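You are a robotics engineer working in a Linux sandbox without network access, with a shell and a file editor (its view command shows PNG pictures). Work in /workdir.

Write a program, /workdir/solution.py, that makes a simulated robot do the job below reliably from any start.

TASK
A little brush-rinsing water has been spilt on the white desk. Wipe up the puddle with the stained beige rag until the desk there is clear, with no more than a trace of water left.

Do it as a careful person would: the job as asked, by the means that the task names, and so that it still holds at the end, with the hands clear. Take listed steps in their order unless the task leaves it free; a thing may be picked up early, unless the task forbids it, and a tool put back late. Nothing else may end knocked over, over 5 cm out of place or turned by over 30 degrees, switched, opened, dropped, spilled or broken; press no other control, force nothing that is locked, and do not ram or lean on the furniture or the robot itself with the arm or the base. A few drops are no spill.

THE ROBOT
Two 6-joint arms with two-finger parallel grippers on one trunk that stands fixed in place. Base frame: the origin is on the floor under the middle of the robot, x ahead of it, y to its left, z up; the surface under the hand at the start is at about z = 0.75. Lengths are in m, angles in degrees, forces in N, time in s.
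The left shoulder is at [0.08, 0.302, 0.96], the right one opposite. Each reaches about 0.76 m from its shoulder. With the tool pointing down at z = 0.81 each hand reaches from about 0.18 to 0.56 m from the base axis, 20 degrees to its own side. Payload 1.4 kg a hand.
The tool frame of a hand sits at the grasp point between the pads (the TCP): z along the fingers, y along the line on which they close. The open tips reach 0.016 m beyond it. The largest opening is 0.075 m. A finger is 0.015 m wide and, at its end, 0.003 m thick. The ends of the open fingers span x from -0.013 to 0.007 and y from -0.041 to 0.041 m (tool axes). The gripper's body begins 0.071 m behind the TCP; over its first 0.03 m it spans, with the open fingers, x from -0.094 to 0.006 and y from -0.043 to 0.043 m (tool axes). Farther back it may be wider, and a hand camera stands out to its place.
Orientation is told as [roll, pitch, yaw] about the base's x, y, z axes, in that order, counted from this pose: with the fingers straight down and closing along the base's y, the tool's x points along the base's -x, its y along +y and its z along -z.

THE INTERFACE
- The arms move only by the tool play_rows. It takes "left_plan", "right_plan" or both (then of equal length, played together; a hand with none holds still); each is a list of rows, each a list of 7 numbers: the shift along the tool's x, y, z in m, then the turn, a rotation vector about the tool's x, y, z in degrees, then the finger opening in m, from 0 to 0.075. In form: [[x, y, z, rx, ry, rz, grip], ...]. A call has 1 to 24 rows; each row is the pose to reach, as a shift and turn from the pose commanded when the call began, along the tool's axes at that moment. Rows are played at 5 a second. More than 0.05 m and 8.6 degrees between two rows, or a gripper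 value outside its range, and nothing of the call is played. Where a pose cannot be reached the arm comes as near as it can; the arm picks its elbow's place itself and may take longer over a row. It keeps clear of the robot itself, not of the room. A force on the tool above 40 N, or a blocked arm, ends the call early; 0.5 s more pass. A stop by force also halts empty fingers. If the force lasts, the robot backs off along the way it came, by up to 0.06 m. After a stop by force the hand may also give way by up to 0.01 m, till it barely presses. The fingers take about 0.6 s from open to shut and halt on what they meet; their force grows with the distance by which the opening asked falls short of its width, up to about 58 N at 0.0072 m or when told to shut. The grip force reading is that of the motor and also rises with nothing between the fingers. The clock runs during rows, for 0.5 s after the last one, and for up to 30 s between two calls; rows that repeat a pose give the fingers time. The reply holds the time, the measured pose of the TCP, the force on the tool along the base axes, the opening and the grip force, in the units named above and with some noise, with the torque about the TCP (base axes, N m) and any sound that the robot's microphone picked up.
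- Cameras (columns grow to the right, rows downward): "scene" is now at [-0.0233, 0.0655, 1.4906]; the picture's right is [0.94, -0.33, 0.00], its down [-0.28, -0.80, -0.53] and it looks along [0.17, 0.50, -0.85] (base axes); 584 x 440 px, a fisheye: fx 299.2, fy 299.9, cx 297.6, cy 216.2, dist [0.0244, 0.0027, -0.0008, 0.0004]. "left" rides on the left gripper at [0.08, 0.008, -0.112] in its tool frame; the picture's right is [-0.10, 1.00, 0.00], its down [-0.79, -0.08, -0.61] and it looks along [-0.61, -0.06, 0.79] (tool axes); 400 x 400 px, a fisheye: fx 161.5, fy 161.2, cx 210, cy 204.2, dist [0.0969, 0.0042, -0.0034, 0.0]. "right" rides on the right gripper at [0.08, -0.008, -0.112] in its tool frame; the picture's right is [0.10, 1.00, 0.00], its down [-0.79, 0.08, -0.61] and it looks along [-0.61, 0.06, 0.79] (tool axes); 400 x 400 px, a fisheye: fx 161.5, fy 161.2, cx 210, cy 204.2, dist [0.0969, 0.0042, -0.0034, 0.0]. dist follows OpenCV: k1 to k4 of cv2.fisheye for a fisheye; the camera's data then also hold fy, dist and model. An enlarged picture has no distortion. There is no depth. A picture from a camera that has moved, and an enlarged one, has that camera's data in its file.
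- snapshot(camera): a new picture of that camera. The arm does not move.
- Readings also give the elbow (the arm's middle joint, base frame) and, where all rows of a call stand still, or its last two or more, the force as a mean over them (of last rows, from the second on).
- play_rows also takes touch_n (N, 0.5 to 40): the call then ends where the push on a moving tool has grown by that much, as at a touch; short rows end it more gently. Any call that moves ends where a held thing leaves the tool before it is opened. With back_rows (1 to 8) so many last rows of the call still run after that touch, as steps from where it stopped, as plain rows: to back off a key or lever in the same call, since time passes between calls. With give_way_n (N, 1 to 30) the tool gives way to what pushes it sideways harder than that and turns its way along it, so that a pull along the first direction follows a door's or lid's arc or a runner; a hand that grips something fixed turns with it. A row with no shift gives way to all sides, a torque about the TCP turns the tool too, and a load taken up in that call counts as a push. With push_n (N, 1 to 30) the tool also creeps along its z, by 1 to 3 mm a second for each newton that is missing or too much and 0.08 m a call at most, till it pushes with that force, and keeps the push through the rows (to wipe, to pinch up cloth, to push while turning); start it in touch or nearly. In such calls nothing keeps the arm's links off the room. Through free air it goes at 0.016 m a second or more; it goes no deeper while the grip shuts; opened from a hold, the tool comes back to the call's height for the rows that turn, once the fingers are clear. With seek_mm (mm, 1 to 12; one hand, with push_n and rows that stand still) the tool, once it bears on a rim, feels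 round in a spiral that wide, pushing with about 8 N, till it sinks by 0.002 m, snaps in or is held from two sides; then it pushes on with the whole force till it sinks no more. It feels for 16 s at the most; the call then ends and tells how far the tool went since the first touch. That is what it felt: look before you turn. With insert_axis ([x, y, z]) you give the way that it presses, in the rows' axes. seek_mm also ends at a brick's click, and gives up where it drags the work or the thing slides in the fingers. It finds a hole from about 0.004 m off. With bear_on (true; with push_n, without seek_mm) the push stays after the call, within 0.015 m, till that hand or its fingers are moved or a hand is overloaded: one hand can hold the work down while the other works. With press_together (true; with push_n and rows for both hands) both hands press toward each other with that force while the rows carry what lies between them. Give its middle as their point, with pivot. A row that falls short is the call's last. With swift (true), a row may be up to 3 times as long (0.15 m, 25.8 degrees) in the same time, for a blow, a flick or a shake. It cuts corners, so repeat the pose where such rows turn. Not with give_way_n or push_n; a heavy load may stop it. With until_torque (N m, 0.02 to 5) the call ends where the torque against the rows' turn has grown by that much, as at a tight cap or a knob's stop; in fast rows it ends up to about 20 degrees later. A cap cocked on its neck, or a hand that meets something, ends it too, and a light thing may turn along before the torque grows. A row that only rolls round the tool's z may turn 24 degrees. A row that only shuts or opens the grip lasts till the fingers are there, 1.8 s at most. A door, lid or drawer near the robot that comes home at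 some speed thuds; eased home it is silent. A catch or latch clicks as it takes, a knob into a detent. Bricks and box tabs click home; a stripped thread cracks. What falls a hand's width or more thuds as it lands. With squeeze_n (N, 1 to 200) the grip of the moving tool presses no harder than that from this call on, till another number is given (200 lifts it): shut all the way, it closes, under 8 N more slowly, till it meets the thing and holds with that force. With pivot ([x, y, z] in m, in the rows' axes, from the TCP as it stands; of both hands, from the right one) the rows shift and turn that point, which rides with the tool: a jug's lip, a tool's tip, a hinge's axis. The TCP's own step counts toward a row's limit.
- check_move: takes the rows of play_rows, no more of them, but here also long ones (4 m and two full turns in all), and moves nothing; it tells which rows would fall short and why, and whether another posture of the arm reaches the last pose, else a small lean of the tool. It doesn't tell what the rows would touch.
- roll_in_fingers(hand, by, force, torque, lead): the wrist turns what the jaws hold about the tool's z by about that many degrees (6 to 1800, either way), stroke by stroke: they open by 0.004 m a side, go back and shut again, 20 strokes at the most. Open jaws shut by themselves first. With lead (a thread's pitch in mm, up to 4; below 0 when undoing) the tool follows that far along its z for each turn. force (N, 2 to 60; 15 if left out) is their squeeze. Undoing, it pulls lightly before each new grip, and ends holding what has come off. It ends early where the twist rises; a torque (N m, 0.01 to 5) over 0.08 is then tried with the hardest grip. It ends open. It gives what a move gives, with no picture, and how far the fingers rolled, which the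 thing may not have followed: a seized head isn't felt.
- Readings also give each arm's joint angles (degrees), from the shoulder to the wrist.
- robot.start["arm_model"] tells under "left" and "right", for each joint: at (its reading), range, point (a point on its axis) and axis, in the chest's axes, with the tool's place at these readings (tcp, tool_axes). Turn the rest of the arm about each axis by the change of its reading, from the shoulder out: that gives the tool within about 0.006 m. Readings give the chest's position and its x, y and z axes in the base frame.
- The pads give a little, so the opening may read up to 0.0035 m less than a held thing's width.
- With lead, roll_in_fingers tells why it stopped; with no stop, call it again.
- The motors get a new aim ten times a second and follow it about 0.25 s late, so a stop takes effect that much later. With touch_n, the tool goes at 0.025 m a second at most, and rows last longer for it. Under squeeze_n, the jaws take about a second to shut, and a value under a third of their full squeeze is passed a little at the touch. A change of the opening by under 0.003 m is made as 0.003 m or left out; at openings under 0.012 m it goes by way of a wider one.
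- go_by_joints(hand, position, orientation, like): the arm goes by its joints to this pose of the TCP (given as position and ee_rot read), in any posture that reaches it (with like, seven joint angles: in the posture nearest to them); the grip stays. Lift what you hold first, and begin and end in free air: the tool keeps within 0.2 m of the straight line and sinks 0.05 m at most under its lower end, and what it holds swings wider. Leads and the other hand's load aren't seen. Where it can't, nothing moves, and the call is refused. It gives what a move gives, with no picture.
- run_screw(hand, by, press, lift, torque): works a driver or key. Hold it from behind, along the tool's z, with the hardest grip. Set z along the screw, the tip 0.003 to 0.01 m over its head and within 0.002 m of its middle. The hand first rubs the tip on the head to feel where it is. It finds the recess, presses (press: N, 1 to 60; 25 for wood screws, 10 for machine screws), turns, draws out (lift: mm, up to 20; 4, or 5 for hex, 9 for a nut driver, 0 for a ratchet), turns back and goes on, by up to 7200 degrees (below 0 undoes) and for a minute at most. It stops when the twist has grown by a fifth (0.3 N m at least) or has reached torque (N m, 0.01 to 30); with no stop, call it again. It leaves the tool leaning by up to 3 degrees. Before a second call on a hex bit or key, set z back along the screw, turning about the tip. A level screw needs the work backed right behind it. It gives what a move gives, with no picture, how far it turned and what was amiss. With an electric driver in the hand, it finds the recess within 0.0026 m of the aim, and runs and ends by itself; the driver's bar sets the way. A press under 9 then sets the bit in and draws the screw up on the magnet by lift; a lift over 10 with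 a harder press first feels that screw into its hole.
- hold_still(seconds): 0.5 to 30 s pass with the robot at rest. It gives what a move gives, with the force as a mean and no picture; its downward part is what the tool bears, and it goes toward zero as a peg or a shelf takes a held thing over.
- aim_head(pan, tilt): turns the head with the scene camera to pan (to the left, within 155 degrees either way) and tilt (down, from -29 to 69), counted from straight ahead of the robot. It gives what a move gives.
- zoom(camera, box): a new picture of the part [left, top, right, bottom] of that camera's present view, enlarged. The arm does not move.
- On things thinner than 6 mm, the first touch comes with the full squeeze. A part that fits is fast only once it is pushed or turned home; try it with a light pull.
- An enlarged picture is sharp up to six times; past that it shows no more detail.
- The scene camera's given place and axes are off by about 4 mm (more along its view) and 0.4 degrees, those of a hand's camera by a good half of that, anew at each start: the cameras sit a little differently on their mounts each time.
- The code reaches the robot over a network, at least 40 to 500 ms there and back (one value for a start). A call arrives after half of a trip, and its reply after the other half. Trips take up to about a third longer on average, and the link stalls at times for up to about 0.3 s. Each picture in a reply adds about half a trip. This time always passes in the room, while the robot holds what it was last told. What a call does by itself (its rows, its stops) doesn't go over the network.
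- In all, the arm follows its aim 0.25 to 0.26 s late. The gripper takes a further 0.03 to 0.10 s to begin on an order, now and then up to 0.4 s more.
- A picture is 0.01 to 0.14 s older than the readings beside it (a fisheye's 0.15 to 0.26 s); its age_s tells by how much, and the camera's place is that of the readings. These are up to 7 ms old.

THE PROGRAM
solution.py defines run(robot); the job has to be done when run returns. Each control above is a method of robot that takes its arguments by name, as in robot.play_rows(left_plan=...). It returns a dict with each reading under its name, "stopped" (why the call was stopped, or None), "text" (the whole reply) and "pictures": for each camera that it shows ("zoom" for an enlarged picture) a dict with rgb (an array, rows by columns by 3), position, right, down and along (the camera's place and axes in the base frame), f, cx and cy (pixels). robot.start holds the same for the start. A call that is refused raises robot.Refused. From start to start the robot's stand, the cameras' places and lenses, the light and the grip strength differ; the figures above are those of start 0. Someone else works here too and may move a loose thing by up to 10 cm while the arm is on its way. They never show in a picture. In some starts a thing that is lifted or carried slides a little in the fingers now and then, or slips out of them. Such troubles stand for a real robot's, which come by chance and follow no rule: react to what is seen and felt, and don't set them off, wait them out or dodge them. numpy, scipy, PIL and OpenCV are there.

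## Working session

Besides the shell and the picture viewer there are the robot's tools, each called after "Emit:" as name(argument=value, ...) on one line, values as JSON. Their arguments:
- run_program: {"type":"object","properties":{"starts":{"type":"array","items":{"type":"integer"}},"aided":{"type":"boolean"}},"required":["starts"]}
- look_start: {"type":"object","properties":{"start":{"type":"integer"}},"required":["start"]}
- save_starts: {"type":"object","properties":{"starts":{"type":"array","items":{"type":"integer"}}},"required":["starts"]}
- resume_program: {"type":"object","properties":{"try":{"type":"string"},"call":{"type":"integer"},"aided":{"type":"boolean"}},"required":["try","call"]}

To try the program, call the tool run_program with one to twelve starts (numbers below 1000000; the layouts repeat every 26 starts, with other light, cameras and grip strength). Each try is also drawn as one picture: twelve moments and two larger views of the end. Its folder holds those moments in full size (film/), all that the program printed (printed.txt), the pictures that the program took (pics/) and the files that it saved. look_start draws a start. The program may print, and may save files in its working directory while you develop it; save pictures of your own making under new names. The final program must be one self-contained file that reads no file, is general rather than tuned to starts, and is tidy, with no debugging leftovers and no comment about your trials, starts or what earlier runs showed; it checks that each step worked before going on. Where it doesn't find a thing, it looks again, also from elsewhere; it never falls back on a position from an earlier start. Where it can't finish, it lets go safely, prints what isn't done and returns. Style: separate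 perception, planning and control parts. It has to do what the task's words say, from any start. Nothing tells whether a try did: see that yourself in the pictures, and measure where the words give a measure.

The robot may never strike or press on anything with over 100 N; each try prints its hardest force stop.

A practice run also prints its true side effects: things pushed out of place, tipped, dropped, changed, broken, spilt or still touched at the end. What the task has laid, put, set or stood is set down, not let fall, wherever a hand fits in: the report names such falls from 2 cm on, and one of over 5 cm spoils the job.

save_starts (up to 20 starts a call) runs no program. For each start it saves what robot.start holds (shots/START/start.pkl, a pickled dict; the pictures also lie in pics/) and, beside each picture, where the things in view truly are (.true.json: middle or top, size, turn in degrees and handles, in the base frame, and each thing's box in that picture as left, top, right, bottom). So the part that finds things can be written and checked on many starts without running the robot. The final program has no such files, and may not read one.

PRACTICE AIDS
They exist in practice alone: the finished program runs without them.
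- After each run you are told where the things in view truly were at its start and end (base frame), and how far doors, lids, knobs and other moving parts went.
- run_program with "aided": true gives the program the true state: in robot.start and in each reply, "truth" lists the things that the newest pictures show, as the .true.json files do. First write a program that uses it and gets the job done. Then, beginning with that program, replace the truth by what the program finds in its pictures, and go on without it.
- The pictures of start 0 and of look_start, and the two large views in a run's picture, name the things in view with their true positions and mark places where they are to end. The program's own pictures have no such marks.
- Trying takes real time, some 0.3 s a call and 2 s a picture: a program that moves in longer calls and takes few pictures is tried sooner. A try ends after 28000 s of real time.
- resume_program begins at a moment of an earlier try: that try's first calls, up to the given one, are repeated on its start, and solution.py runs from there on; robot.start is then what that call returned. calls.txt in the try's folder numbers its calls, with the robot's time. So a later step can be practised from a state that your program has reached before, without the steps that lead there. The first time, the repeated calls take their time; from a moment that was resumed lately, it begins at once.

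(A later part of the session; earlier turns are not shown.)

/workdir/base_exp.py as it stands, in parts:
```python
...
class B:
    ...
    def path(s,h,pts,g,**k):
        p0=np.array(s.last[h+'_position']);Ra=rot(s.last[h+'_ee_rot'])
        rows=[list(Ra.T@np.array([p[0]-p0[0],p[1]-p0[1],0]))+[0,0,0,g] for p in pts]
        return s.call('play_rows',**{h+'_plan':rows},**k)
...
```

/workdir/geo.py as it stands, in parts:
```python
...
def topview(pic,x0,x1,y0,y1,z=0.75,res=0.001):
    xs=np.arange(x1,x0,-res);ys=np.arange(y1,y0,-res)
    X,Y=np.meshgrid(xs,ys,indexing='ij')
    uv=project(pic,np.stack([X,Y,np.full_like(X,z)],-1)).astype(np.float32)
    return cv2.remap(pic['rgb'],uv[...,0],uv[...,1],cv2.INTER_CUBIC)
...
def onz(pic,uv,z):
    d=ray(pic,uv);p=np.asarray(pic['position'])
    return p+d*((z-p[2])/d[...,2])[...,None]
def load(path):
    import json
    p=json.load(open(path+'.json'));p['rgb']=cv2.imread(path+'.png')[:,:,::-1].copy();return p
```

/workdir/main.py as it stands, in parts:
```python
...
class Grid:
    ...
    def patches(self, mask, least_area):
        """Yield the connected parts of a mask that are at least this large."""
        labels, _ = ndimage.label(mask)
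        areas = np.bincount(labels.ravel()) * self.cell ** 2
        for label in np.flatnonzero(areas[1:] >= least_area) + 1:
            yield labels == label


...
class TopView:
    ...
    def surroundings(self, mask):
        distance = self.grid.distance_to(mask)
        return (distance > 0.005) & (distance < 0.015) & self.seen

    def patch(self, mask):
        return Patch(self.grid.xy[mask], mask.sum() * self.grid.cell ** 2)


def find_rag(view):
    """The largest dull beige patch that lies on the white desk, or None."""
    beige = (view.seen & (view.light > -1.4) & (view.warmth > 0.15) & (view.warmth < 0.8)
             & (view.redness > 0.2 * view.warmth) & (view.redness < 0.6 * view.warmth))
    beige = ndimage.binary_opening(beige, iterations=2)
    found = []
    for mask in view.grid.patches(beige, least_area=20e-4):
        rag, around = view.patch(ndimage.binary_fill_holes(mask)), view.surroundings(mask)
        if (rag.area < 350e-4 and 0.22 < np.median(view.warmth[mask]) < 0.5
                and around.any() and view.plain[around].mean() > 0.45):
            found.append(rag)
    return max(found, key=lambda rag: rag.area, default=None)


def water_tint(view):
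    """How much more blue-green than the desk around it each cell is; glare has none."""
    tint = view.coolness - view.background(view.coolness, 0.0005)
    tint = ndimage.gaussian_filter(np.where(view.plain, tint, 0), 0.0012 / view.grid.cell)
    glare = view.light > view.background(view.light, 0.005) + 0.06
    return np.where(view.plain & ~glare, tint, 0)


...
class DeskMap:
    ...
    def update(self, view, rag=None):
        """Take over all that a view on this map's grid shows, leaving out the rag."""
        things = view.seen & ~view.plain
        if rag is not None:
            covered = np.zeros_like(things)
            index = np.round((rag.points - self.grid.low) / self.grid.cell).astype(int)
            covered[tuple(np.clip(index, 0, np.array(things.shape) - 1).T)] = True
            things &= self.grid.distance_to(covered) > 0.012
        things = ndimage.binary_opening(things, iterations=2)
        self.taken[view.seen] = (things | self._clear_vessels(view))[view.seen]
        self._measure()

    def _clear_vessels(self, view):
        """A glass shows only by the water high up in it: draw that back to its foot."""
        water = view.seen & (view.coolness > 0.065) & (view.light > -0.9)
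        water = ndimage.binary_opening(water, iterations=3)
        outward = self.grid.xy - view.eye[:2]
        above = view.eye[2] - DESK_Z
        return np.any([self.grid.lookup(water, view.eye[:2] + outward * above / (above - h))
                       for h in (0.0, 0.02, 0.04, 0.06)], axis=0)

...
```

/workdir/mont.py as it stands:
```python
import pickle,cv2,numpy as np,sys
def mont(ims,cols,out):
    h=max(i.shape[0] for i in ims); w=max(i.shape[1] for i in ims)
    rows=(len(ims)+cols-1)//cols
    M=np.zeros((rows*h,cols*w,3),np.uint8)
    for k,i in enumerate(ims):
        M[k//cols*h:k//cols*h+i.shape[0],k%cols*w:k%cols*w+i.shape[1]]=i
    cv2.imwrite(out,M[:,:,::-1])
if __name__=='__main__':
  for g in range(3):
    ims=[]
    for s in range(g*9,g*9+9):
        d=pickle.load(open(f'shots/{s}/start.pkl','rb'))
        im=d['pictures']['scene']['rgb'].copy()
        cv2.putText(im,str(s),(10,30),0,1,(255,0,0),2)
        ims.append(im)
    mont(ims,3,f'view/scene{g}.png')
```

```bash
cd /workdir && cat devwrap.py test_start.py show.py enh.py geo.py; ls runs shots | head -60
```

```text
_run = run
class _Log:
    def __init__(s, r): s.r = r; s.start = r.start; s.Refused = r.Refused; s.n = 0
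    def __getattr__(s, name):
        def f(**k):
            o = getattr(s.r, name)(**k); s.n += 1
            side = 'right' if 'right_plan' in k else 'left'
            txt = f"  #{s.n} {name} { {a: (len(b) if 'plan' in a else b) for a, b in k.items()} }"
            if 'time_s' in o: txt += f" t={o['time_s']} {o[side+'_position']} {o[side+'_ee_rot']} F{o[side+'_force']} w={o[side+'_width']} g={o[side+'_gripper_force']}"
            for l in o['text'].split('\n'):
                if not l.startswith(('left_', 'right_', 'chest', 'head', 'left joints', 'right joints', 'time_s', 'taken')) and 'times;' not in l: txt += '\n      | ' + l[:200]
            if o['stopped']: txt += '\n      STOPPED ' + str(o['stopped'])
            print(txt)
            return o
        return f
def run(robot):
    _run(_Log(robot))
import main as M,pickle,json,numpy as np,time,sys
from mont import mont
ims=[]
for s in range(32):
    d=pickle.load(open(f'shots/{s}/start.pkl','rb'));T={}
    for c in ['scene','left','right']:
        for t in json.load(open(f'shots/{s}/pics/000_{c}.true.json'))['things']: T[t['name']]=t
    r=np.array(T['stained rag']['centre'])[:2]; pud=r+[-0.100,-0.159]
    out=f'{s} '
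    for c in ['scene','left','right']:
        t0=time.process_time()
        D=M.DeskMap(); v=M.TopView(d['pictures'][c],D.grid); rag=M.find_rag(v); p=M.find_puddle(v)
        out+=f"| {c} rag {None if rag is None else ((rag.middle-r).round(3),round(rag.area*1e4))} pud {None if p is None else ((p.middle-pud).round(3),round(p.area*1e4))} "
        if c=='scene':
            D.update(v,rag); out+=f'{time.process_time()-t0:.2f}s'
            im=np.dstack([np.clip(200+v.light*200,0,255)]*3).astype(np.uint8); im[D.taken,0]=255;im[D.taken,2]=0; ims.append(im[::-1,::-1][:,50:450].copy())
    print(out.replace('array',''))
mont(ims[:25],5,'view/a.png')
import sys,glob,cv2,os
from mont import mont
run=sys.argv[1]; pat=sys.argv[2] if len(sys.argv)>2 else '*'; sz=int(sys.argv[3]) if len(sys.argv)>3 else 440; cols=int(sys.argv[4]) if len(sys.argv)>4 else 4
d=glob.glob(f'runs/{run}*')[0]
ims=[]
for f in sorted(glob.glob(f'{d}/pics/{pat}.png')):
    if os.path.basename(f).startswith('000'): continue
    im=cv2.imread(f)[:,:,::-1]; k=sz/max(im.shape[:2])
    im=cv2.resize(im,None,fx=k,fy=k,interpolation=cv2.INTER_AREA if k<1 else cv2.INTER_CUBIC)
    cv2.putText(im,os.path.basename(f)[:-4],(5,20),0,0.7,(255,0,0),2); ims.append(im)
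mont(ims,cols,'view/a.png')
from geo import *
from mont import mont
import sys
def enh(path,c=(0.259,0.075),h=0.08,res=0.0004):
    p=load(path); t=topview(p,c[0]-h,c[0]+h,c[1]-h,c[1]+h,res=res).astype(np.float32)
    t=cv2.GaussianBlur(t,(0,0),1.5)
    med=np.median(t.reshape(-1,3),0)
    a=np.clip(128+(t/med-1)*128*7,0,255)
    l=np.log(t/med+1e-3); ch=l[...,2]-l[...,0]
    b=np.clip(60+cv2.GaussianBlur(ch,(0,0),1.5)*1500,0,255)
    return np.vstack([a,np.dstack([b]*3)]).astype(np.uint8)
if __name__=='__main__':
    mont([enh(p) for p in sys.argv[1:]],min(5,len(sys.argv)-1),'view/a.png')
import numpy as np,cv2
def project(pic,P):
    P=np.asarray(P,float)
    d=P-np.asarray(pic['position'])
    x=d@np.asarray(pic['right']);y=d@np.asarray(pic['down']);z=d@np.asarray(pic['along'])
    fy=pic.get('fy',pic['f'])
    if pic.get('model')=='fisheye':
        r=np.hypot(x,y)+1e-12; th=np.arctan2(r,z); k=pic['dist']
        td=th*(1+k[0]*th**2+k[1]*th**4+k[2]*th**6+k[3]*th**8)
        return np.stack([pic['cx']+pic['f']*td*x/r,pic['cy']+fy*td*y/r],-1)
    return np.stack([pic['cx']+pic['f']*x/z,pic['cy']+fy*y/z],-1)
def topview(pic,x0,x1,y0,y1,z=0.75,res=0.001):
    xs=np.arange(x1,x0,-res);ys=np.arange(y1,y0,-res)
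    X,Y=np.meshgrid(xs,ys,indexing='ij')
    uv=project(pic,np.stack([X,Y,np.full_like(X,z)],-1)).astype(np.float32)
    return cv2.remap(pic['rgb'],uv[...,0],uv[...,1],cv2.INTER_CUBIC)
def ray(pic,uv):
    uv=np.asarray(uv,float)
    x=(uv[...,0]-pic['cx'])/pic['f'];y=(uv[...,1]-pic['cy'])/pic.get('fy',pic['f'])
    if pic.get('model')=='fisheye':
        td=np.hypot(x,y)+1e-12;th=td.copy();k=pic['dist']
        for _ in range(20): th=td/(1+k[0]*th**2+k[1]*th**4+k[2]*th**6+k[3]*th**8)
        d=np.stack([np.sin(th)*x/td,np.sin(th)*y/td,np.cos(th)],-1)
    else: d=np.stack([x,y,np.ones_like(x)],-1)
    return d@np.array([pic['right'],pic['down'],pic['along']])
def onz(pic,uv,z):
    d=ray(pic,uv);p=np.asarray(pic['position'])
    return p+d*((z-p[2])/d[...,2])[...,None]
def load(path):
    import json
    p=json.load(open(path+'.json'));p['rgb']=cv2.imread(path+'.png')[:,:,::-1].copy();return p
runs:
003_start1
004_start1
005_start1
006_start1
007_start1
008_start1

shots:
0
1
10
11
12
13
14
15
16
17
18
19
2
20
21
22
23
24
25
26
27
28
29
3
30
31
4
5
6
7
8
9
```

```bash
cd /workdir && python - <<'E'
s=open('main.py').read()
old=s[s.index('def find_rag(view):'):s.index('def water_tint(view):')]
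new='''def find_rag(view):
    """The largest patch of even, dull beige that lies on the white desk, or None."""
    brownish = (view.seen & (view.light > -1.4) & (view.warmth > 0.15)
                & (view.redness > 0.2 * view.warmth) & (view.redness < 0.6 * view.warmth))
    found = []
    for mask in view.grid.patches(ndimage.binary_opening(brownish, iterations=2), 20e-4):
        rag, around = view.patch(ndimage.binary_fill_holes(mask)), view.surroundings(mask)
        usual, warmest = np.percentile(view.warmth[mask], [50, 90])
        hue = np.median(view.redness[mask] / view.warmth[mask])
        if (rag.area < 350e-4 and 0.22 < usual < 0.46 and warmest < 0.56 and 0.34 < hue < 0.44
                and around.any() and view.plain[around].mean() > 0.45):
            found.append(rag)
    return max(found, key=lambda rag: rag.area, default=None)


'''
s=s.replace(old,new)
s=s.replace('''        things = view.seen & ~view.plain
        if rag''','''        things = view.seen & ~view.plain & (view.light < 0.08)
        if rag''')
s=s.replace('''water = view.seen & (view.coolness > 0.065) & (view.light > -0.9)''','''water = view.seen & (view.coolness > 0.065) & (view.light > -0.9) & (view.light < 0.08)''')
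open('main.py','w').write(s)
E
python test_start.py
```

```text
0 | scene rag (([-0.007, -0.002]), 143) pud (([-0.002, -0.009]), 23) 0.17s| left rag (([-0.004,  0.006]), 143) pud (([ 0.008, -0.002]), 22) | right rag (([0.016, 0.012]), 156) pud (([ 0.004, -0.001]), 26) 
1 | scene rag (([0.001, 0.015]), 152) pud (([0.002, 0.003]), 23) 0.12s| left rag (([-0.003, -0.008]), 153) pud (([-0.007, -0.006]), 23) | right rag (([0.005, 0.049]), 173) pud (([0.005, 0.024]), 24) 
2 | scene rag (([-0.011,  0.006]), 145) pud (([-0.007, -0.002]), 22) 0.13s| left rag (([-0.027,  0.002]), 123) pud (([-0.022, -0.009]), 24) | right rag (([0.   , 0.046]), 185) pud (([-0.006,  0.017]), 27) 
3 | scene rag (([-0.002,  0.007]), 148) pud (([ 0.002, -0.001]), 21) 0.09s| left rag (([-0.018,  0.005]), 106) pud (([-0.003, -0.01 ]), 22) | right rag (([-0.009,  0.035]), 169) pud (([-0.006,  0.011]), 21) 
4 | scene rag (([-0.009,  0.006]), 144) pud (([-0.004, -0.003]), 23) 0.13s| left rag (([-0.021, -0.005]), 138) pud (([-0.014, -0.019]), 25) | right rag (([0.002, 0.023]), 160) pud (([0.005, 0.004]), 24) 
5 | scene rag (([-0.002, -0.002]), 145) pud (([ 0.001, -0.009]), 23) 0.11s| left rag (([-0.005, -0.005]), 145) pud (([ 0.001, -0.014]), 24) | right rag (([-0.015,  0.053]), 182) pud (([-0.013,  0.02 ]), 26) 
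6 | scene rag (([0.004, 0.012]), 147) pud (([0.005, 0.003]), 23) 0.12s| left rag (([-0.016, -0.005]), 145) pud (([-0.02 , -0.007]), 22) | right rag (([-0.003,  0.048]), 181) pud (([-0.008,  0.018]), 26) 
7 | scene rag (([-0.001,  0.011]), 146) pud (([ 0.001, -0.   ]), 24) 0.15s| left rag (([0.01 , 0.001]), 147) pud (([ 0.017, -0.002]), 23) | right rag (([0.002, 0.032]), 163) pud (([0.002, 0.011]), 26) 
8 | scene rag (([0.   , 0.009]), 144) pud (([0.004, 0.001]), 23) 0.09s| left rag (([-0.011, -0.004]), 143) pud (([-0.01 , -0.007]), 24) | right rag (([0.   , 0.012]), 147) pud (([0.002, 0.001]), 24) 
9 | scene rag (([-0.003,  0.002]), 148) pud (([ 0.   , -0.006]), 22) 0.09s| left rag (([-0.044,  0.006]), 105) pud (([-0.033, -0.003]), 20) | right rag (([-0.006,  0.006]), 139) pud (([-0.   , -0.006]), 20) 
10 | scene rag (([ 0.003, -0.001]), 146) pud (([ 0.007, -0.009]), 22) 0.11s| left rag (([-0.005,  0.005]), 142) pud (([0.002, 0.005]), 21) | right rag (([-0.009,  0.023]), 159) pud (([-0.003,  0.004]), 24) 
11 | scene rag (([-0.008, -0.   ]), 145) pud (([-0.005, -0.007]), 23) 0.11s| left rag (([-0.01 , -0.009]), 147) pud (([-0.006, -0.023]), 24) | right rag (([-0.021,  0.001]), 138) pud (([-0.006, -0.009]), 24) 
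12 | scene rag (([-0.012,  0.009]), 144) pud (([-0.008,  0.001]), 24) 0.09s| left rag (([-0.009,  0.008]), 146) pud None | right rag (([-0.007,  0.03 ]), 165) pud (([-0.002,  0.007]), 24) 
13 | scene rag (([-0.008,  0.015]), 150) pud (([-0.006,  0.005]), 24) 0.11s| left rag (([-0.01 , -0.012]), 148) pud (([ 0.006, -0.031]), 26) | right rag (([-0.004, -0.016]), 135) pud (([ 0.001, -0.018]), 23) 
14 | scene rag (([-0.003,  0.014]), 144) pud (([0.001, 0.006]), 23) 0.10s| left rag (([-0.004,  0.007]), 144) pud (([ 0.005, -0.   ]), 22) | right rag (([0.023, 0.057]), 192) pud (([0.006, 0.027]), 27) 
15 | scene rag (([-0.   ,  0.013]), 149) pud (([0.002, 0.003]), 23) 0.10s| left rag (([-0.014,  0.015]), 134) pud (([-0.016,  0.026]), 20) | right rag (([-0.004,  0.044]), 180) pud (([-0.007,  0.014]), 25) 
16 | scene rag (([0.001, 0.013]), 147) pud (([0.003, 0.004]), 22) 0.11s| left rag (([-0.002,  0.011]), 143) pud (([0.01 , 0.005]), 22) | right rag (([0.011, 0.042]), 177) pud (([0.002, 0.018]), 25) 
17 | scene rag (([-0.002,  0.006]), 147) pud (([ 0.   , -0.003]), 23) 0.12s| left rag (([-0.003, -0.015]), 146) pud (([ 0.019, -0.044]), 27) | right rag (([0.014, 0.038]), 179) pud (([0.   , 0.017]), 24) 
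18 | scene rag (([-0.009,  0.011]), 144) pud (([-0.006,  0.004]), 24) 0.13s| left rag (([-0.007,  0.002]), 147) pud (([ 0.005, -0.006]), 22) | right rag (([-0.004,  0.029]), 160) pud (([-0.009,  0.013]), 24) 
19 | scene rag (([0.003, 0.018]), 151) pud (([0.003, 0.008]), 23) 0.11s| left rag (([0.   , 0.006]), 146) pud (([0.008, 0.001]), 22) | right rag (([0.004, 0.035]), 169) pud (([-0.005,  0.014]), 26) 
20 | scene rag (([-0.008,  0.011]), 144) pud (([-0.004,  0.003]), 23) 0.10s| left rag (([ 0.005, -0.006]), 160) pud (([ 0.009, -0.017]), 24) | right rag (([-0.02 , -0.004]), 140) pud (([-0.01 , -0.013]), 24) 
21 | scene rag (([-0.004,  0.006]), 149) pud (([-0.002, -0.004]), 23) 0.11s| left rag (([-0.006, -0.002]), 129) pud (([ 0.002, -0.019]), 25) | right rag (([ 0.003, -0.001]), 143) pud (([ 0.004, -0.006]), 24) 
22 | scene rag (([-0.002,  0.003]), 147) pud (([ 0.001, -0.005]), 23) 0.09s| left rag (([0.001, 0.009]), 152) pud (([0.004, 0.003]), 22) | right rag (([0.01 , 0.012]), 154) pud (([0.005, 0.003]), 23) 
23 | scene rag (([-0.009,  0.008]), 148) pud (([-0.006, -0.002]), 23) 0.10s| left rag (([-0.001,  0.001]), 155) pud (([ 0.014, -0.014]), 24) | right rag (([0.014, 0.047]), 181) pud (([0.006, 0.019]), 25) 
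24 | scene rag (([-0.009,  0.006]), 146) pud (([-0.006, -0.003]), 22) 0.11s| left rag (([0.013, 0.019]), 150) pud (([0.013, 0.03 ]), 18) | right rag (([-0.018,  0.018]), 160) pud (([-0.006, -0.004]), 25) 
25 | scene rag (([-0.006,  0.01 ]), 147) pud (([-0.003, -0.   ]), 24) 0.11s| left rag (([-0.014, -0.003]), 145) pud (([-0.011, -0.011]), 24) | right rag (([-0.018,  0.018]), 153) pud (([-0.008, -0.001]), 24) 
26 | scene rag (([-0.012,  0.003]), 143) pud (([-0.007, -0.004]), 22) 0.11s| left rag (([-0.009,  0.011]), 132) pud (([ 0.008, -0.   ]), 21) | right rag (([0.006, 0.023]), 127) pud (([0.002, 0.001]), 24) 
27 | scene rag (([-0.004,  0.002]), 145) pud (([-0.001, -0.007]), 23) 0.11s| left rag (([-0.004, -0.004]), 161) pud (([-0.01 , -0.009]), 25) | right rag (([0.004, 0.057]), 180) pud (([0.   , 0.024]), 26) 
28 | scene rag (([-0.001,  0.007]), 148) pud (([ 0.002, -0.002]), 24) 0.11s| left rag (([-0.022, -0.006]), 147) pud (([-0.023, -0.012]), 23) | right rag (([-0.005,  0.049]), 181) pud (([-0.01,  0.02]), 26) 
29 | scene rag (([-0.   ,  0.006]), 149) pud (([ 0.001, -0.003]), 23) 0.11s| left rag (([-0.011,  0.001]), 138) pud (([-0.005, -0.002]), 22) | right rag (([-0.008,  0.036]), 165) pud (([-0.004,  0.011]), 25) 
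30 | scene rag (([-0.002,  0.004]), 144) pud (([ 0.002, -0.005]), 24) 0.12s| left rag (([-0.023, -0.01 ]), 147) pud (([-0.018, -0.024]), 25) | right rag (([-0.   ,  0.023]), 160) pud (([0.003, 0.004]), 25) 
31 | scene rag (([0.002, 0.01 ]), 147) pud (([0.005, 0.   ]), 24) 0.12s| left rag (([ 0.   , -0.002]), 151) pud (([ 0.003, -0.007]), 22) | right rag (([-0.009,  0.062]), 194) pud (([-0.013,  0.022]), 28) 
```

View /workdir/view/a.png

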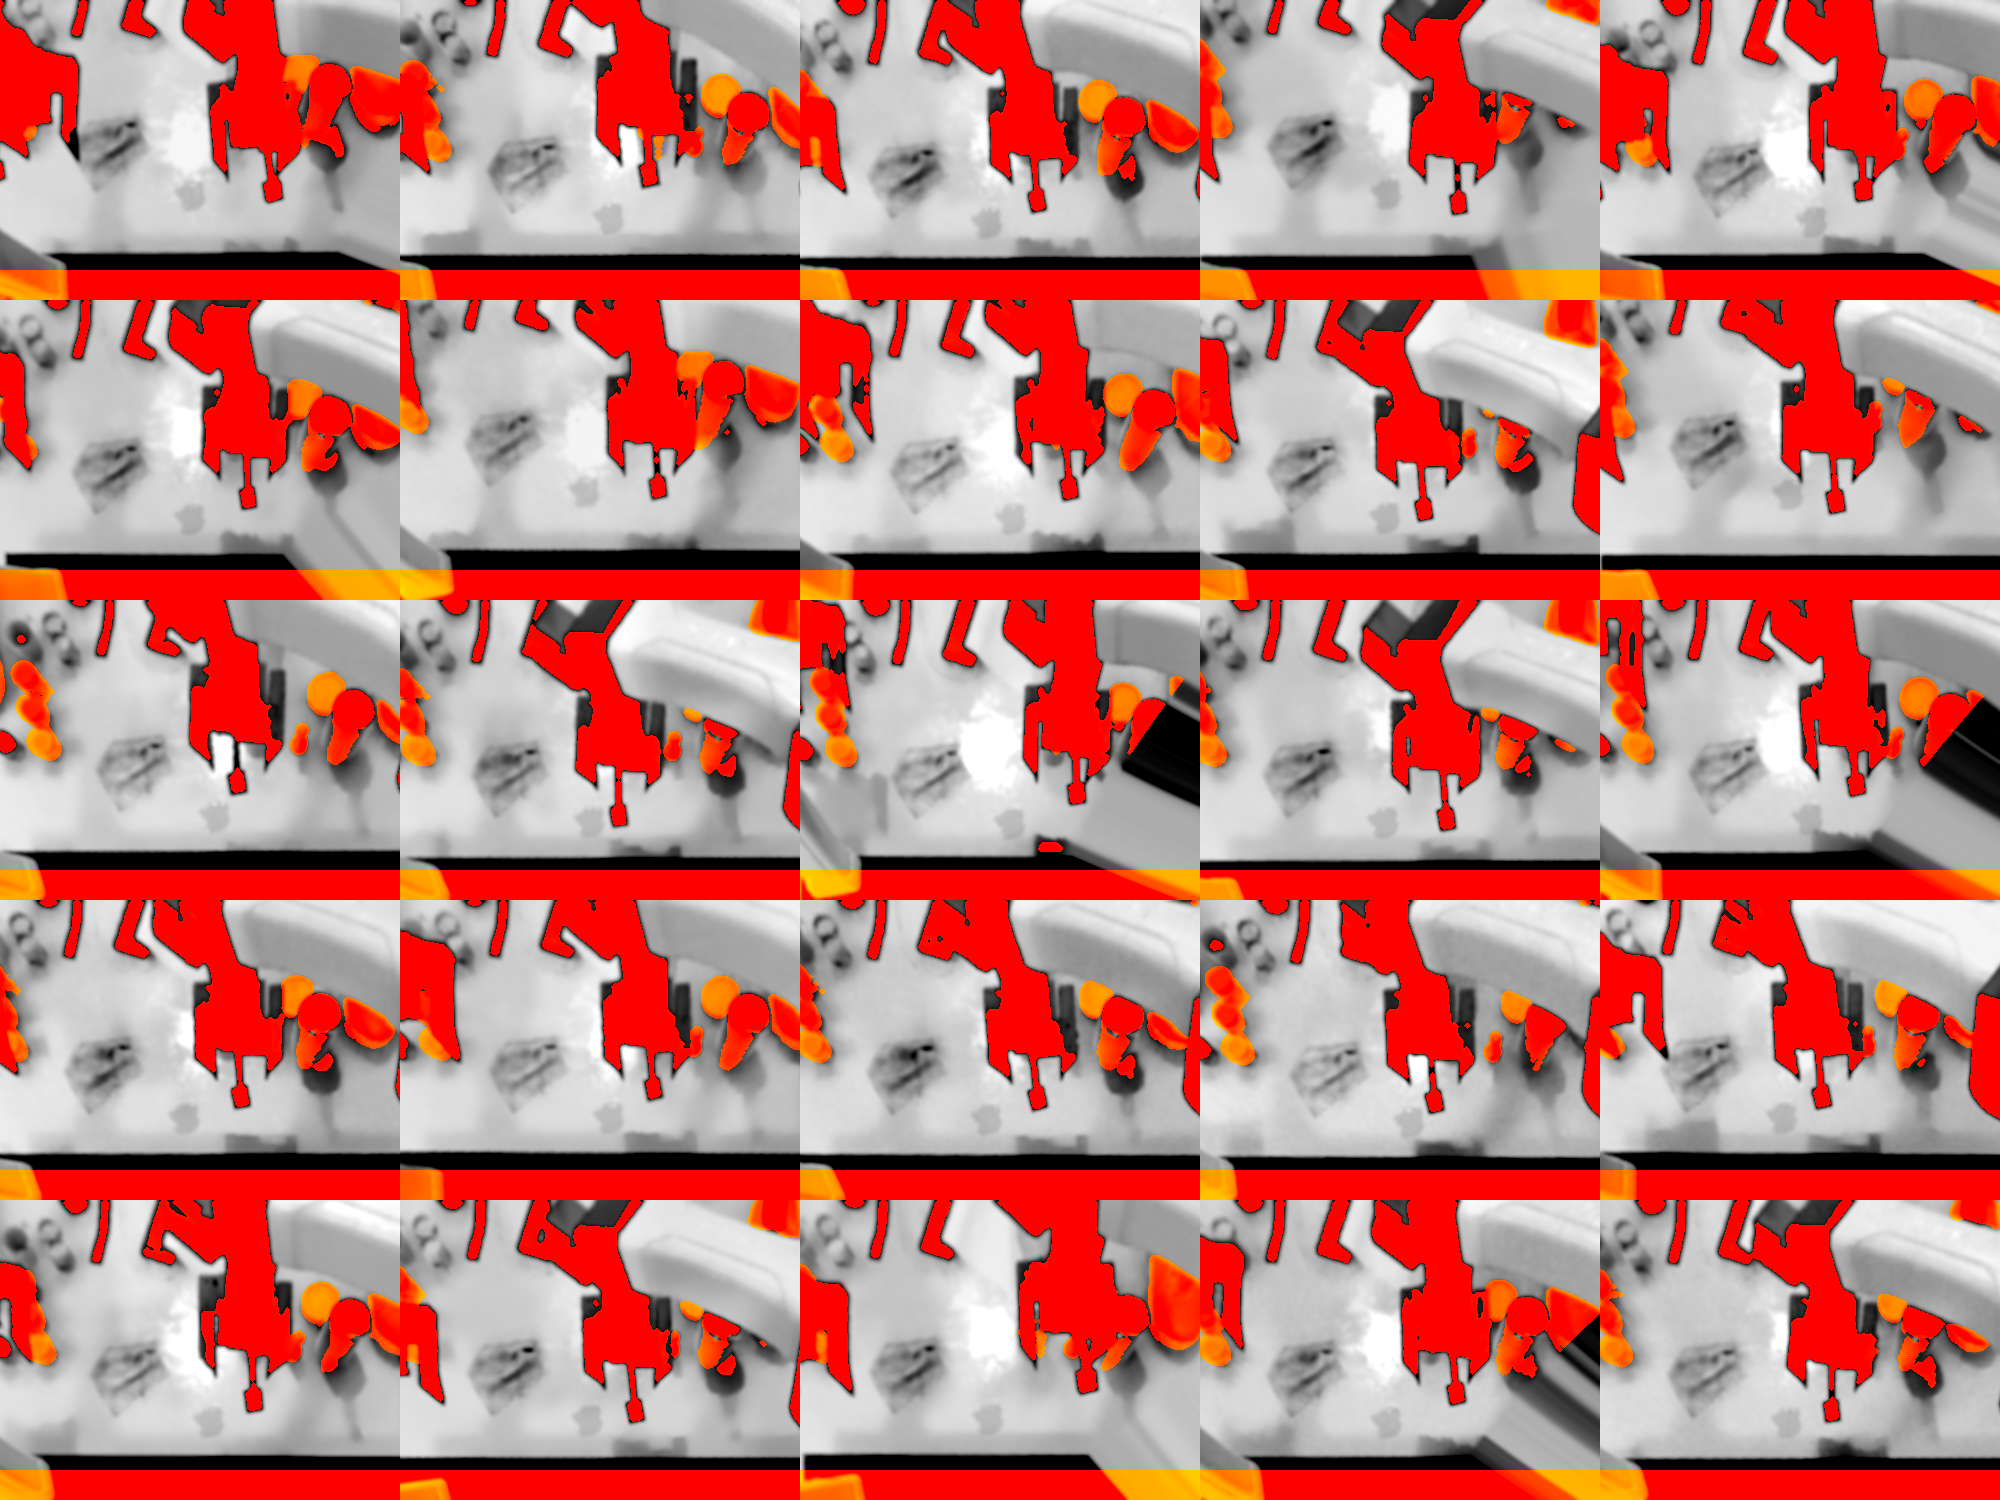

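```bash
cd /workdir && cat main.py devwrap.py > solution.py
```

```text
(no output)
```

Emit:
run_program(starts=[0])

```text
start 0: the program ran to its end; ended at 130 s after 53 calls; force stops 0; side effects: none; picture: runs/009_start0/film.png
truly, at the start (base frame, m): stained rag middle [0.409, 0.284, 0.757], its own corners [[0.473, 0.229, 0.753], [0.402, 0.199, 0.751], [0.316, 0.313, 0.751], [0.412, 0.322, 0.751]], 71% lying open; rinsing cup middle [0.446, 0.037, 0.793], turned 180.0 degrees; yellow paint brush middle [0.434, -0.119, 0.837], turned -178.0 degrees; red paint brush middle [0.435, -0.132, 0.838], turned 179.0 degrees; wax dauber middle [0.442, -0.042, 0.785], turned 180.0 degrees; yellow jar cap middle [0.434, 0.446, 0.789], turned -90.0 degrees; yellow paint jar middle [0.434, 0.446, 0.771], turned -90.0 degrees; brush pot middle [0.455, -0.125, 0.8], turned 180.0 degrees; black jar cap middle [0.436, 0.522, 0.789], turned -90.0 degrees; red jar cap middle [0.497, 0.466, 0.789], turned -90.0 degrees; black paint jar middle [0.436, 0.522, 0.771], turned -90.0 degrees; red paint jar middle [0.497, 0.466, 0.771], turned -90.0 degrees; open wax tin middle [0.54, -0.095, 0.76], turned 180.0 degrees; green jar cap middle [0.56, 0.478, 0.789], turned -90.0 degrees; green paint jar middle [0.56, 0.478, 0.771], turned -90.0 degrees; white paint jar middle [0.624, 0.412, 0.771], turned -90.0 degrees
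truly, at the end (base frame, m): stained rag middle [0.414, 0.287, 0.76], its own corners [[0.452, 0.29, 0.751], [0.394, 0.255, 0.75], [0.365, 0.261, 0.756], [0.461, 0.302, 0.756]], 34% lying open; yellow jar cap middle [0.434, 0.446, 0.789], turned -90.0 degrees; yellow paint jar middle [0.434, 0.446, 0.771], turned -90.0 degrees; black jar cap middle [0.436, 0.522, 0.789], turned -90.0 degrees; black paint jar middle [0.436, 0.522, 0.771], turned -90.0 degrees; red jar cap middle [0.497, 0.466, 0.789], turned -90.0 degrees; red paint jar middle [0.497, 0.466, 0.771], turned -90.0 degrees; red paint brush middle [0.435, -0.132, 0.838], turned 179.0 degrees; kitchen scale middle [0.54, -0.45, 0.759], turned -90.0 degrees; green jar cap middle [0.56, 0.478, 0.789], turned -90.0 degrees; yellow paint brush middle [0.434, -0.119, 0.837], turned -178.0 degrees; green paint jar middle [0.56, 0.478, 0.771], turned -90.0 degrees; brush pot middle [0.455, -0.125, 0.8], turned 180.0 degrees; brown sneaker middle [0.579, -0.235, 0.801], turned -176.0 degrees; white paint jar middle [0.624, 0.412, 0.771], turned -90.0 degrees; white shoelace middle [0.545, -0.605, 0.752]
truly, parts that move: kitchen scale tare button slides from 0 (shut) to 2 (open) mm: -0 at the start, -0 to -0 on the way, -0 at the end
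] F[-0.2, 0.5, -1.9] w=0.0019 g=51.9
  #31 play_rows {'left_plan': 9} t=74.5 [0.3898, 0.2772, 0.8975] [-1.1, 7.3, 45.4] F[-6.6, -1.4, -1.0] w=0.0019 g=51.7
  #32 zoom {'camera': 'scene', 'box': [248, 187, 330, 263]}
Wipe 1: no water to be seen.
  #33 snapshot {'camera': 'scene'}
  #34 check_move {'left_plan': 19}
      | every row is in reach
  #35 play_rows {'left_plan': 7} t=79.3 [0.299, 0.1244, 0.887] [0.8, 7.7, 59.3] F[3.6, -0.4, 2.4] w=0.0019 g=51.9
  #36 play_rows {'left_plan': 8} t=81.9 [0.3003, 0.1195, 0.7831] [-0.9, 7.9, 60.2] F[-3.1, 2.2, 2.5] w=0.0019 g=51.7
  #37 play_rows {'left_plan': 8, 'push_n': 1.0} t=84.5 [0.3008, 0.1193, 0.7772] [-1.0, 7.9, 60.4] F[0.7, 0.2, 2.0] w=0.0019 g=51.4
  #38 play_rows {'left_plan': 24, 'push_n': 1.0} t=90.3 [0.3131, 0.1553, 0.7688] [-4.3, 8.8, 60.8] F[0.8, 4.4, 7.4] w=0.0019 g=52.1
  #39 play_rows {'left_plan': 24, 'push_n': 1.0} t=96.1 [0.2679, 0.0803, 0.7706] [-0.9, 8.4, 60.4] F[-2.7, 2.4, 3.3] w=0.0019 g=51.8
  #40 play_rows {'left_plan': 24, 'push_n': 1.0} t=101.9 [0.307, 0.1089, 0.7695] [-1.9, 10.0, 60.1] F[2.3, -4.1, 1.6] w=0.0019 g=52.1
  #41 play_rows {'left_plan': 13, 'push_n': 1.0} t=105.6 [0.3179, 0.0681, 0.7704] [-0.9, 8.5, 60.4] F[-3.2, 3.9, 3.4] w=0.0019 g=51.9
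  #42 play_rows {'left_plan': 7} t=108.1 [0.3174, 0.0676, 0.8857] [0.4, 8.5, 60.5] F[-0.8, -0.3, -2.7] w=0.0019 g=52.5
  #43 play_rows {'left_plan': 9} t=110.9 [0.3895, 0.2778, 0.8963] [-1.2, 7.6, 60.1] F[-5.3, -1.1, -0.6] w=0.0019 g=51.4
  #44 zoom {'camera': 'scene', 'box': [248, 187, 330, 263]}
Wipe 2: no water to be seen.
  #45 play_rows {'left_plan': 5} t=113.7 [0.3942, 0.2842, 0.8905] [0.1, 8.0, 30.8] F[-5.5, -0.1, -1.2] w=0.0019 g=52.1
  #46 play_rows {'left_plan': 8} t=116.4 [0.3959, 0.283, 0.7816] [-0.2, 7.6, 29.8] F[-0.1, 0.5, 0.8] w=0.0019 g=51.4
  #47 play_rows {'left_plan': 8, 'push_n': 1.0} t=119.1 [0.3949, 0.2828, 0.773] [-0.2, 7.6, 29.8] F[-0.3, 0.3, 3.2] w=0.0019 g=52.0
  #48 play_rows {'left_plan': 8} t=122.1 [0.3936, 0.2826, 0.7712] [0.1, 7.8, 29.4] F[-0.8, 0.6, 1.4] w=0.0398 g=0.0
  #49 play_rows {'left_plan': 6} t=124.4 [0.3912, 0.2828, 0.8816] [0.6, 8.9, 29.4] F[0.1, -0.3, -1.9] w=0.0398 g=0.0
  #50 play_rows {'left_plan': 6} t=126.7 [0.2758, 0.3968, 0.9829] [0.2, -1.0, -0.2] F[4.6, 0.3, 2.8] w=0.0398 g=0.0
  #51 snapshot {'camera': 'scene'}
  #52 zoom {'camera': 'scene', 'box': [202, 139, 284, 213]}
  #53 zoom {'camera': 'scene', 'box': [248, 187, 330, 263]}
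Done: the desk is clear and the rag lies back in its place.
```

View /workdir/runs/009_start0/film.png

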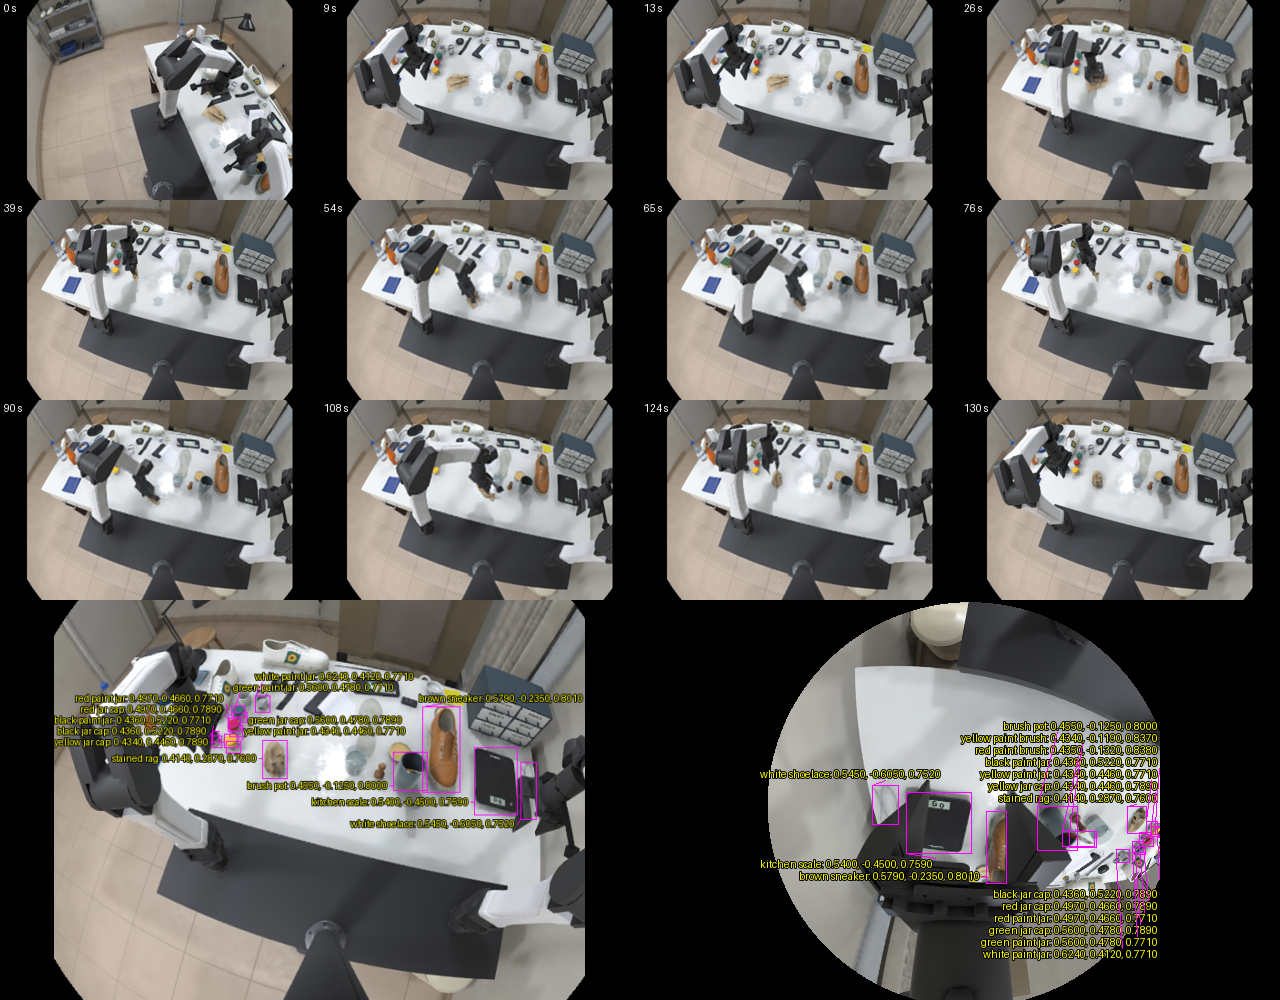

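```bash
cd /workdir && head -45 runs/009_start0/printed.txt; ls runs/009_start0 runs/009_start0/pics
```

```text
  #1 play_rows {'left_plan': 3} t=1.4 [0.2689, 0.3988, 0.9776] [-0.1, 0.5, 0.2] F[-2.2, -2.3, -2.5] w=0.07 g=0.1
  #2 play_rows {'right_plan': 4} t=3.2 [0.2716, 0.0154, 0.9783] [0.2, 0.1, 0.1] F[-0.8, -1.3, -1.4] w=0.07 g=0.0
  #3 play_rows {'right_plan': 12} t=6.8 [0.2684, -0.3993, 0.9809] [-0.2, 0.2, -0.1] F[-5.3, 2.3, -3.0] w=0.07 g=0.0
  #4 aim_head {'pan': 15.0, 'tilt': 66.0} t=8.9 [0.2689, 0.3991, 0.978] [0.0, 0.5, 0.2] F[-0.2, -0.3, -1.5] w=0.07 g=0.0
  #5 snapshot {'camera': 'scene'}
  #6 zoom {'camera': 'scene', 'box': [241, 181, 335, 269]}
  #7 snapshot {'camera': 'scene'}
  #8 zoom {'camera': 'scene', 'box': [201, 144, 284, 219]}
Puddle of 24 cm2 at [0.299 0.117].
  #9 snapshot {'camera': 'scene'}
  #10 zoom {'camera': 'scene', 'box': [201, 144, 284, 219]}
  #11 snapshot {'camera': 'scene'}
  #12 check_move {'left_plan': 2}
      | every row is in reach
  #13 play_rows {'left_plan': 7} t=17.9 [0.3922, 0.2852, 0.8944] [0.3, 7.3, 29.9] F[-4.8, 0.8, 0.1] w=0.07 g=0.0
  #14 snapshot {'camera': 'left'}
  #15 play_rows {'left_plan': 5} t=20.7 [0.3983, 0.2818, 0.8137] [-0.5, 7.3, 29.7] F[-0.5, 0.7, 3.2] w=0.07 g=0.0
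  #16 snapshot {'camera': 'left'}
  #17 play_rows {'left_plan': 3} t=23.3 [0.3921, 0.2815, 0.7778] [-0.1, 8.0, 30.0] F[-2.0, 0.7, 2.2] w=0.07 g=0.2
  #18 play_rows {'left_plan': 8, 'push_n': 12.0} t=25.9 [0.3921, 0.2809, 0.7667] [0.0, 7.7, 30.1] F[1.8, 1.4, 10.4] w=0.07 g=0.1
  #19 play_rows {'left_plan': 12, 'push_n': 12.0} t=35.8 [0.3902, 0.279, 0.7663] [-0.5, 8.5, 30.3] F[1.2, 1.6, 16.0] w=0.0065 g=6.1
  #20 play_rows {'left_plan': 8} t=38.5 [0.3846, 0.2776, 0.8761] [0.2, 9.7, 30.4] F[3.9, 2.1, -2.9] w=0.0019 g=52.2
Rag taken at [0.393 0.282].
  #21 snapshot {'camera': 'scene'}
  #22 check_move {'left_plan': 19}
      | every row is in reach
  #23 play_rows {'left_plan': 7} t=42.5 [0.3013, 0.1228, 0.8916] [0.1, 7.4, 44.5] F[3.2, -0.6, -0.6] w=0.0019 g=52.1
  #24 play_rows {'left_plan': 8} t=45.1 [0.2998, 0.12, 0.7828] [-0.9, 7.3, 44.8] F[0.5, 0.6, 2.4] w=0.0019 g=52.1
  #25 play_rows {'left_plan': 8, 'push_n': 1.0} t=47.8 [0.3003, 0.1191, 0.776] [-1.0, 7.3, 44.8] F[0.2, 0.8, 2.6] w=0.0019 g=52.2
  #26 play_rows {'left_plan': 24, 'push_n': 1.0} t=53.7 [0.3099, 0.1556, 0.768] [-4.2, 7.7, 45.2] F[2.8, 2.7, 6.5] w=0.0019 g=52.4
  #27 play_rows {'left_plan': 24, 'push_n': 1.0} t=59.5 [0.264, 0.0813, 0.7698] [-0.6, 8.4, 44.9] F[-2.3, 2.4, 4.0] w=0.0019 g=51.7
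  #28 play_rows {'left_plan': 24, 'push_n': 1.0} t=65.4 [0.3041, 0.1084, 0.7686] [-2.4, 9.6, 44.8] F[2.4, -2.0, 1.3] w=0.0019 g=51.7
  #29 play_rows {'left_plan': 13, 'push_n': 1.0} t=69.2 [0.3155, 0.0685, 0.7691] [-0.7, 8.5, 44.9] F[-3.1, 4.0, 3.0] w=0.0019 g=52.1
  #30 play_rows {'left_plan': 7} t=71.7 [0.315, 0.0686, 0.8838] [0.2, 8.6, 45.0] F[-0.2, 0.5, -1.9] w=0.0019 g=51.9
  #31 play_rows {'left_plan': 9} t=74.5 [0.3898, 0.2772, 0.8975] [-1.1, 7.3, 45.4] F[-6.6, -1.4, -1.0] w=0.0019 g=51.7
  #32 zoom {'camera': 'scene', 'box': [248, 187, 330, 263]}
Wipe 1: no water to be seen.
  #33 snapshot {'camera': 'scene'}
  #34 check_move {'left_plan': 19}
      | every row is in reach
  #35 play_rows {'left_plan': 7} t=79.3 [0.299, 0.1244, 0.887] [0.8, 7.7, 59.3] F[3.6, -0.4, 2.4] w=0.0019 g=51.9
  #36 play_rows {'left_plan': 8} t=81.9 [0.3003, 0.1195, 0.7831] [-0.9, 7.9, 60.2] F[-3.1, 2.2, 2.5] w=0.0019 g=51.7
  #37 play_rows {'left_plan': 8, 'push_n': 1.0} t=84.5 [0.3008, 0.1193, 0.7772] [-1.0, 7.9, 60.4] F[0.7, 0.2, 2.0] w=0.0019 g=51.4
  #38 play_rows {'left_plan': 24, 'push_n': 1.0} t=90.3 [0.3131, 0.1553, 0.7688] [-4.3, 8.8, 60.8] F[0.8, 4.4, 7.4] w=0.0019 g=52.1
  #39 play_rows {'left_plan': 24, 'push_n': 1.0} t=96.1 [0.2679, 0.0803, 0.7706] [-0.9, 8.4, 60.4] F[-2.7, 2.4, 3.3] w=0.0019 g=51.8
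runs/009_start0:
calls.txt
film
film.png
pics
printed.txt
solution.py

runs/009_start0/pics:
000_left.json
000_left.png
000_right.json
000_right.png
000_scene.json
000_scene.png
006_scene.json
006_scene.png
007_zoom.json
007_zoom.png
008_scene.json
008_scene.png
009_zoom.json
009_zoom.png
010_scene.json
010_scene.png
011_zoom.json
011_zoom.png
012_scene.json
012_scene.png
015_left.json
015_left.png
018_left.json
018_left.png
025_scene.json
025_scene.png
041_zoom.json
041_zoom.png
042_scene.json
042_scene.png
058_zoom.json
058_zoom.png
067_scene.json
067_scene.png
068_zoom.json
068_zoom.png
069_zoom.json
069_zoom.png
```

```bash
cd /workdir && cat > enh.py <<'E'
from geo import *
from mont import mont
import sys,os
def enh(path,c=None,h=0.09,res=0.00055):
    p=load(path)
    if c is None:
        H,W=p['rgb'].shape[:2]; c=onz(p,[W/2,H/2],0.75)
    t0=topview(p,c[0]-h,c[0]+h,c[1]-h,c[1]+h,res=res); t=t0.astype(np.float32)
    t=cv2.GaussianBlur(t,(0,0),1.5)
    med=np.median(t.reshape(-1,3),0)
    a=np.clip(128+(t/med-1)*128*7,0,255)
    l=np.log(t/med+1e-3); ch=l[...,2]-l[...,0]
    b=np.clip(60+cv2.GaussianBlur(ch,(0,0),1.5)*1500,0,255)
    o=np.vstack([t0,a,np.dstack([b]*3)]).astype(np.uint8)
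    cv2.putText(o,path.split('/')[1]+' '+os.path.basename(path)[:3],(5,20),0,0.6,(255,0,0),2)
    return o
if __name__=='__main__':
    mont([enh(p) for p in sys.argv[1:]],min(6,len(sys.argv)-1),'view/a.png')
E
python enh.py runs/009_start0/pics/{007,041,058,069,068}_zoom; cat runs/009_start0/calls.txt | sed -n 15,24p | cut -c1-600; cat exp2.py | head -80
```

```text
15 20.7 s play_rows
16 21.2 s snapshot
17 23.3 s play_rows
18 25.9 s play_rows
19 35.8 s play_rows
20 38.5 s play_rows
21 39.0 s snapshot
22 40.1 s check_move
23 42.5 s play_rows
24 45.1 s play_rows

def hand_axes(yaw,lean=0):
    return (Rot.from_euler('z',yaw,degrees=True)*Rot.from_euler('y',lean,degrees=True)).as_matrix()@R0
class Arm:
    def __init__(s,b,side): s.b=b; s.side=side; s.grip=0.075 if b.last[side+'_width']>0.02 else 0.0; s.sync()
    def sync(s): s.p=np.array(s.b.last[s.side+'_position']); s.R=rot(s.b.last[s.side+'_ee_rot'])
    def play(s,poses,**k):
        for i in range(0,len(poses),24):
            ch=poses[i:i+24]
            rows=[[float(v) for v in [*(s.R.T@(p-s.p)),*Rot.from_matrix(s.R.T@R).as_rotvec(degrees=True),g]] for p,R,g in ch]
            o=s.b.call('play_rows',**{s.side+'_plan':rows},**k)
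            s.p,s.R,s.grip=ch[-1]
        return o
    def move(s,p,R=None,g=None,step=0.03,sync=True):
        p=np.array(p,float);R=s.R if R is None else R; g=s.grip if g is None else g
        rv=Rot.from_matrix(s.R.T@R).as_rotvec()
        n=int(max(np.linalg.norm(p-s.p)/step,np.degrees(np.linalg.norm(rv))/7))+1
        o=s.play([(s.p+(p-s.p)*i/n,s.R@Rot.from_rotvec(rv*i/n).as_matrix(),g) for i in range(1,n+1)])
        if sync: s.sync()
        return o
    def press(s,F,n=8): return s.play([(s.p,s.R,s.grip)]*n,push_n=F)
    def slide(s,pts,F,step=0.012):
        P=[s.p[:2]]
        for q in pts:
            a=P[-1]; n=int(np.linalg.norm(q-a)/step)+1
            P+=[a+(q-a)*i/n for i in range(1,n+1)]
        return s.play([(np.array([*q,s.p[2]]),s.R,s.grip) for q in P[1:]],push_n=F)
```

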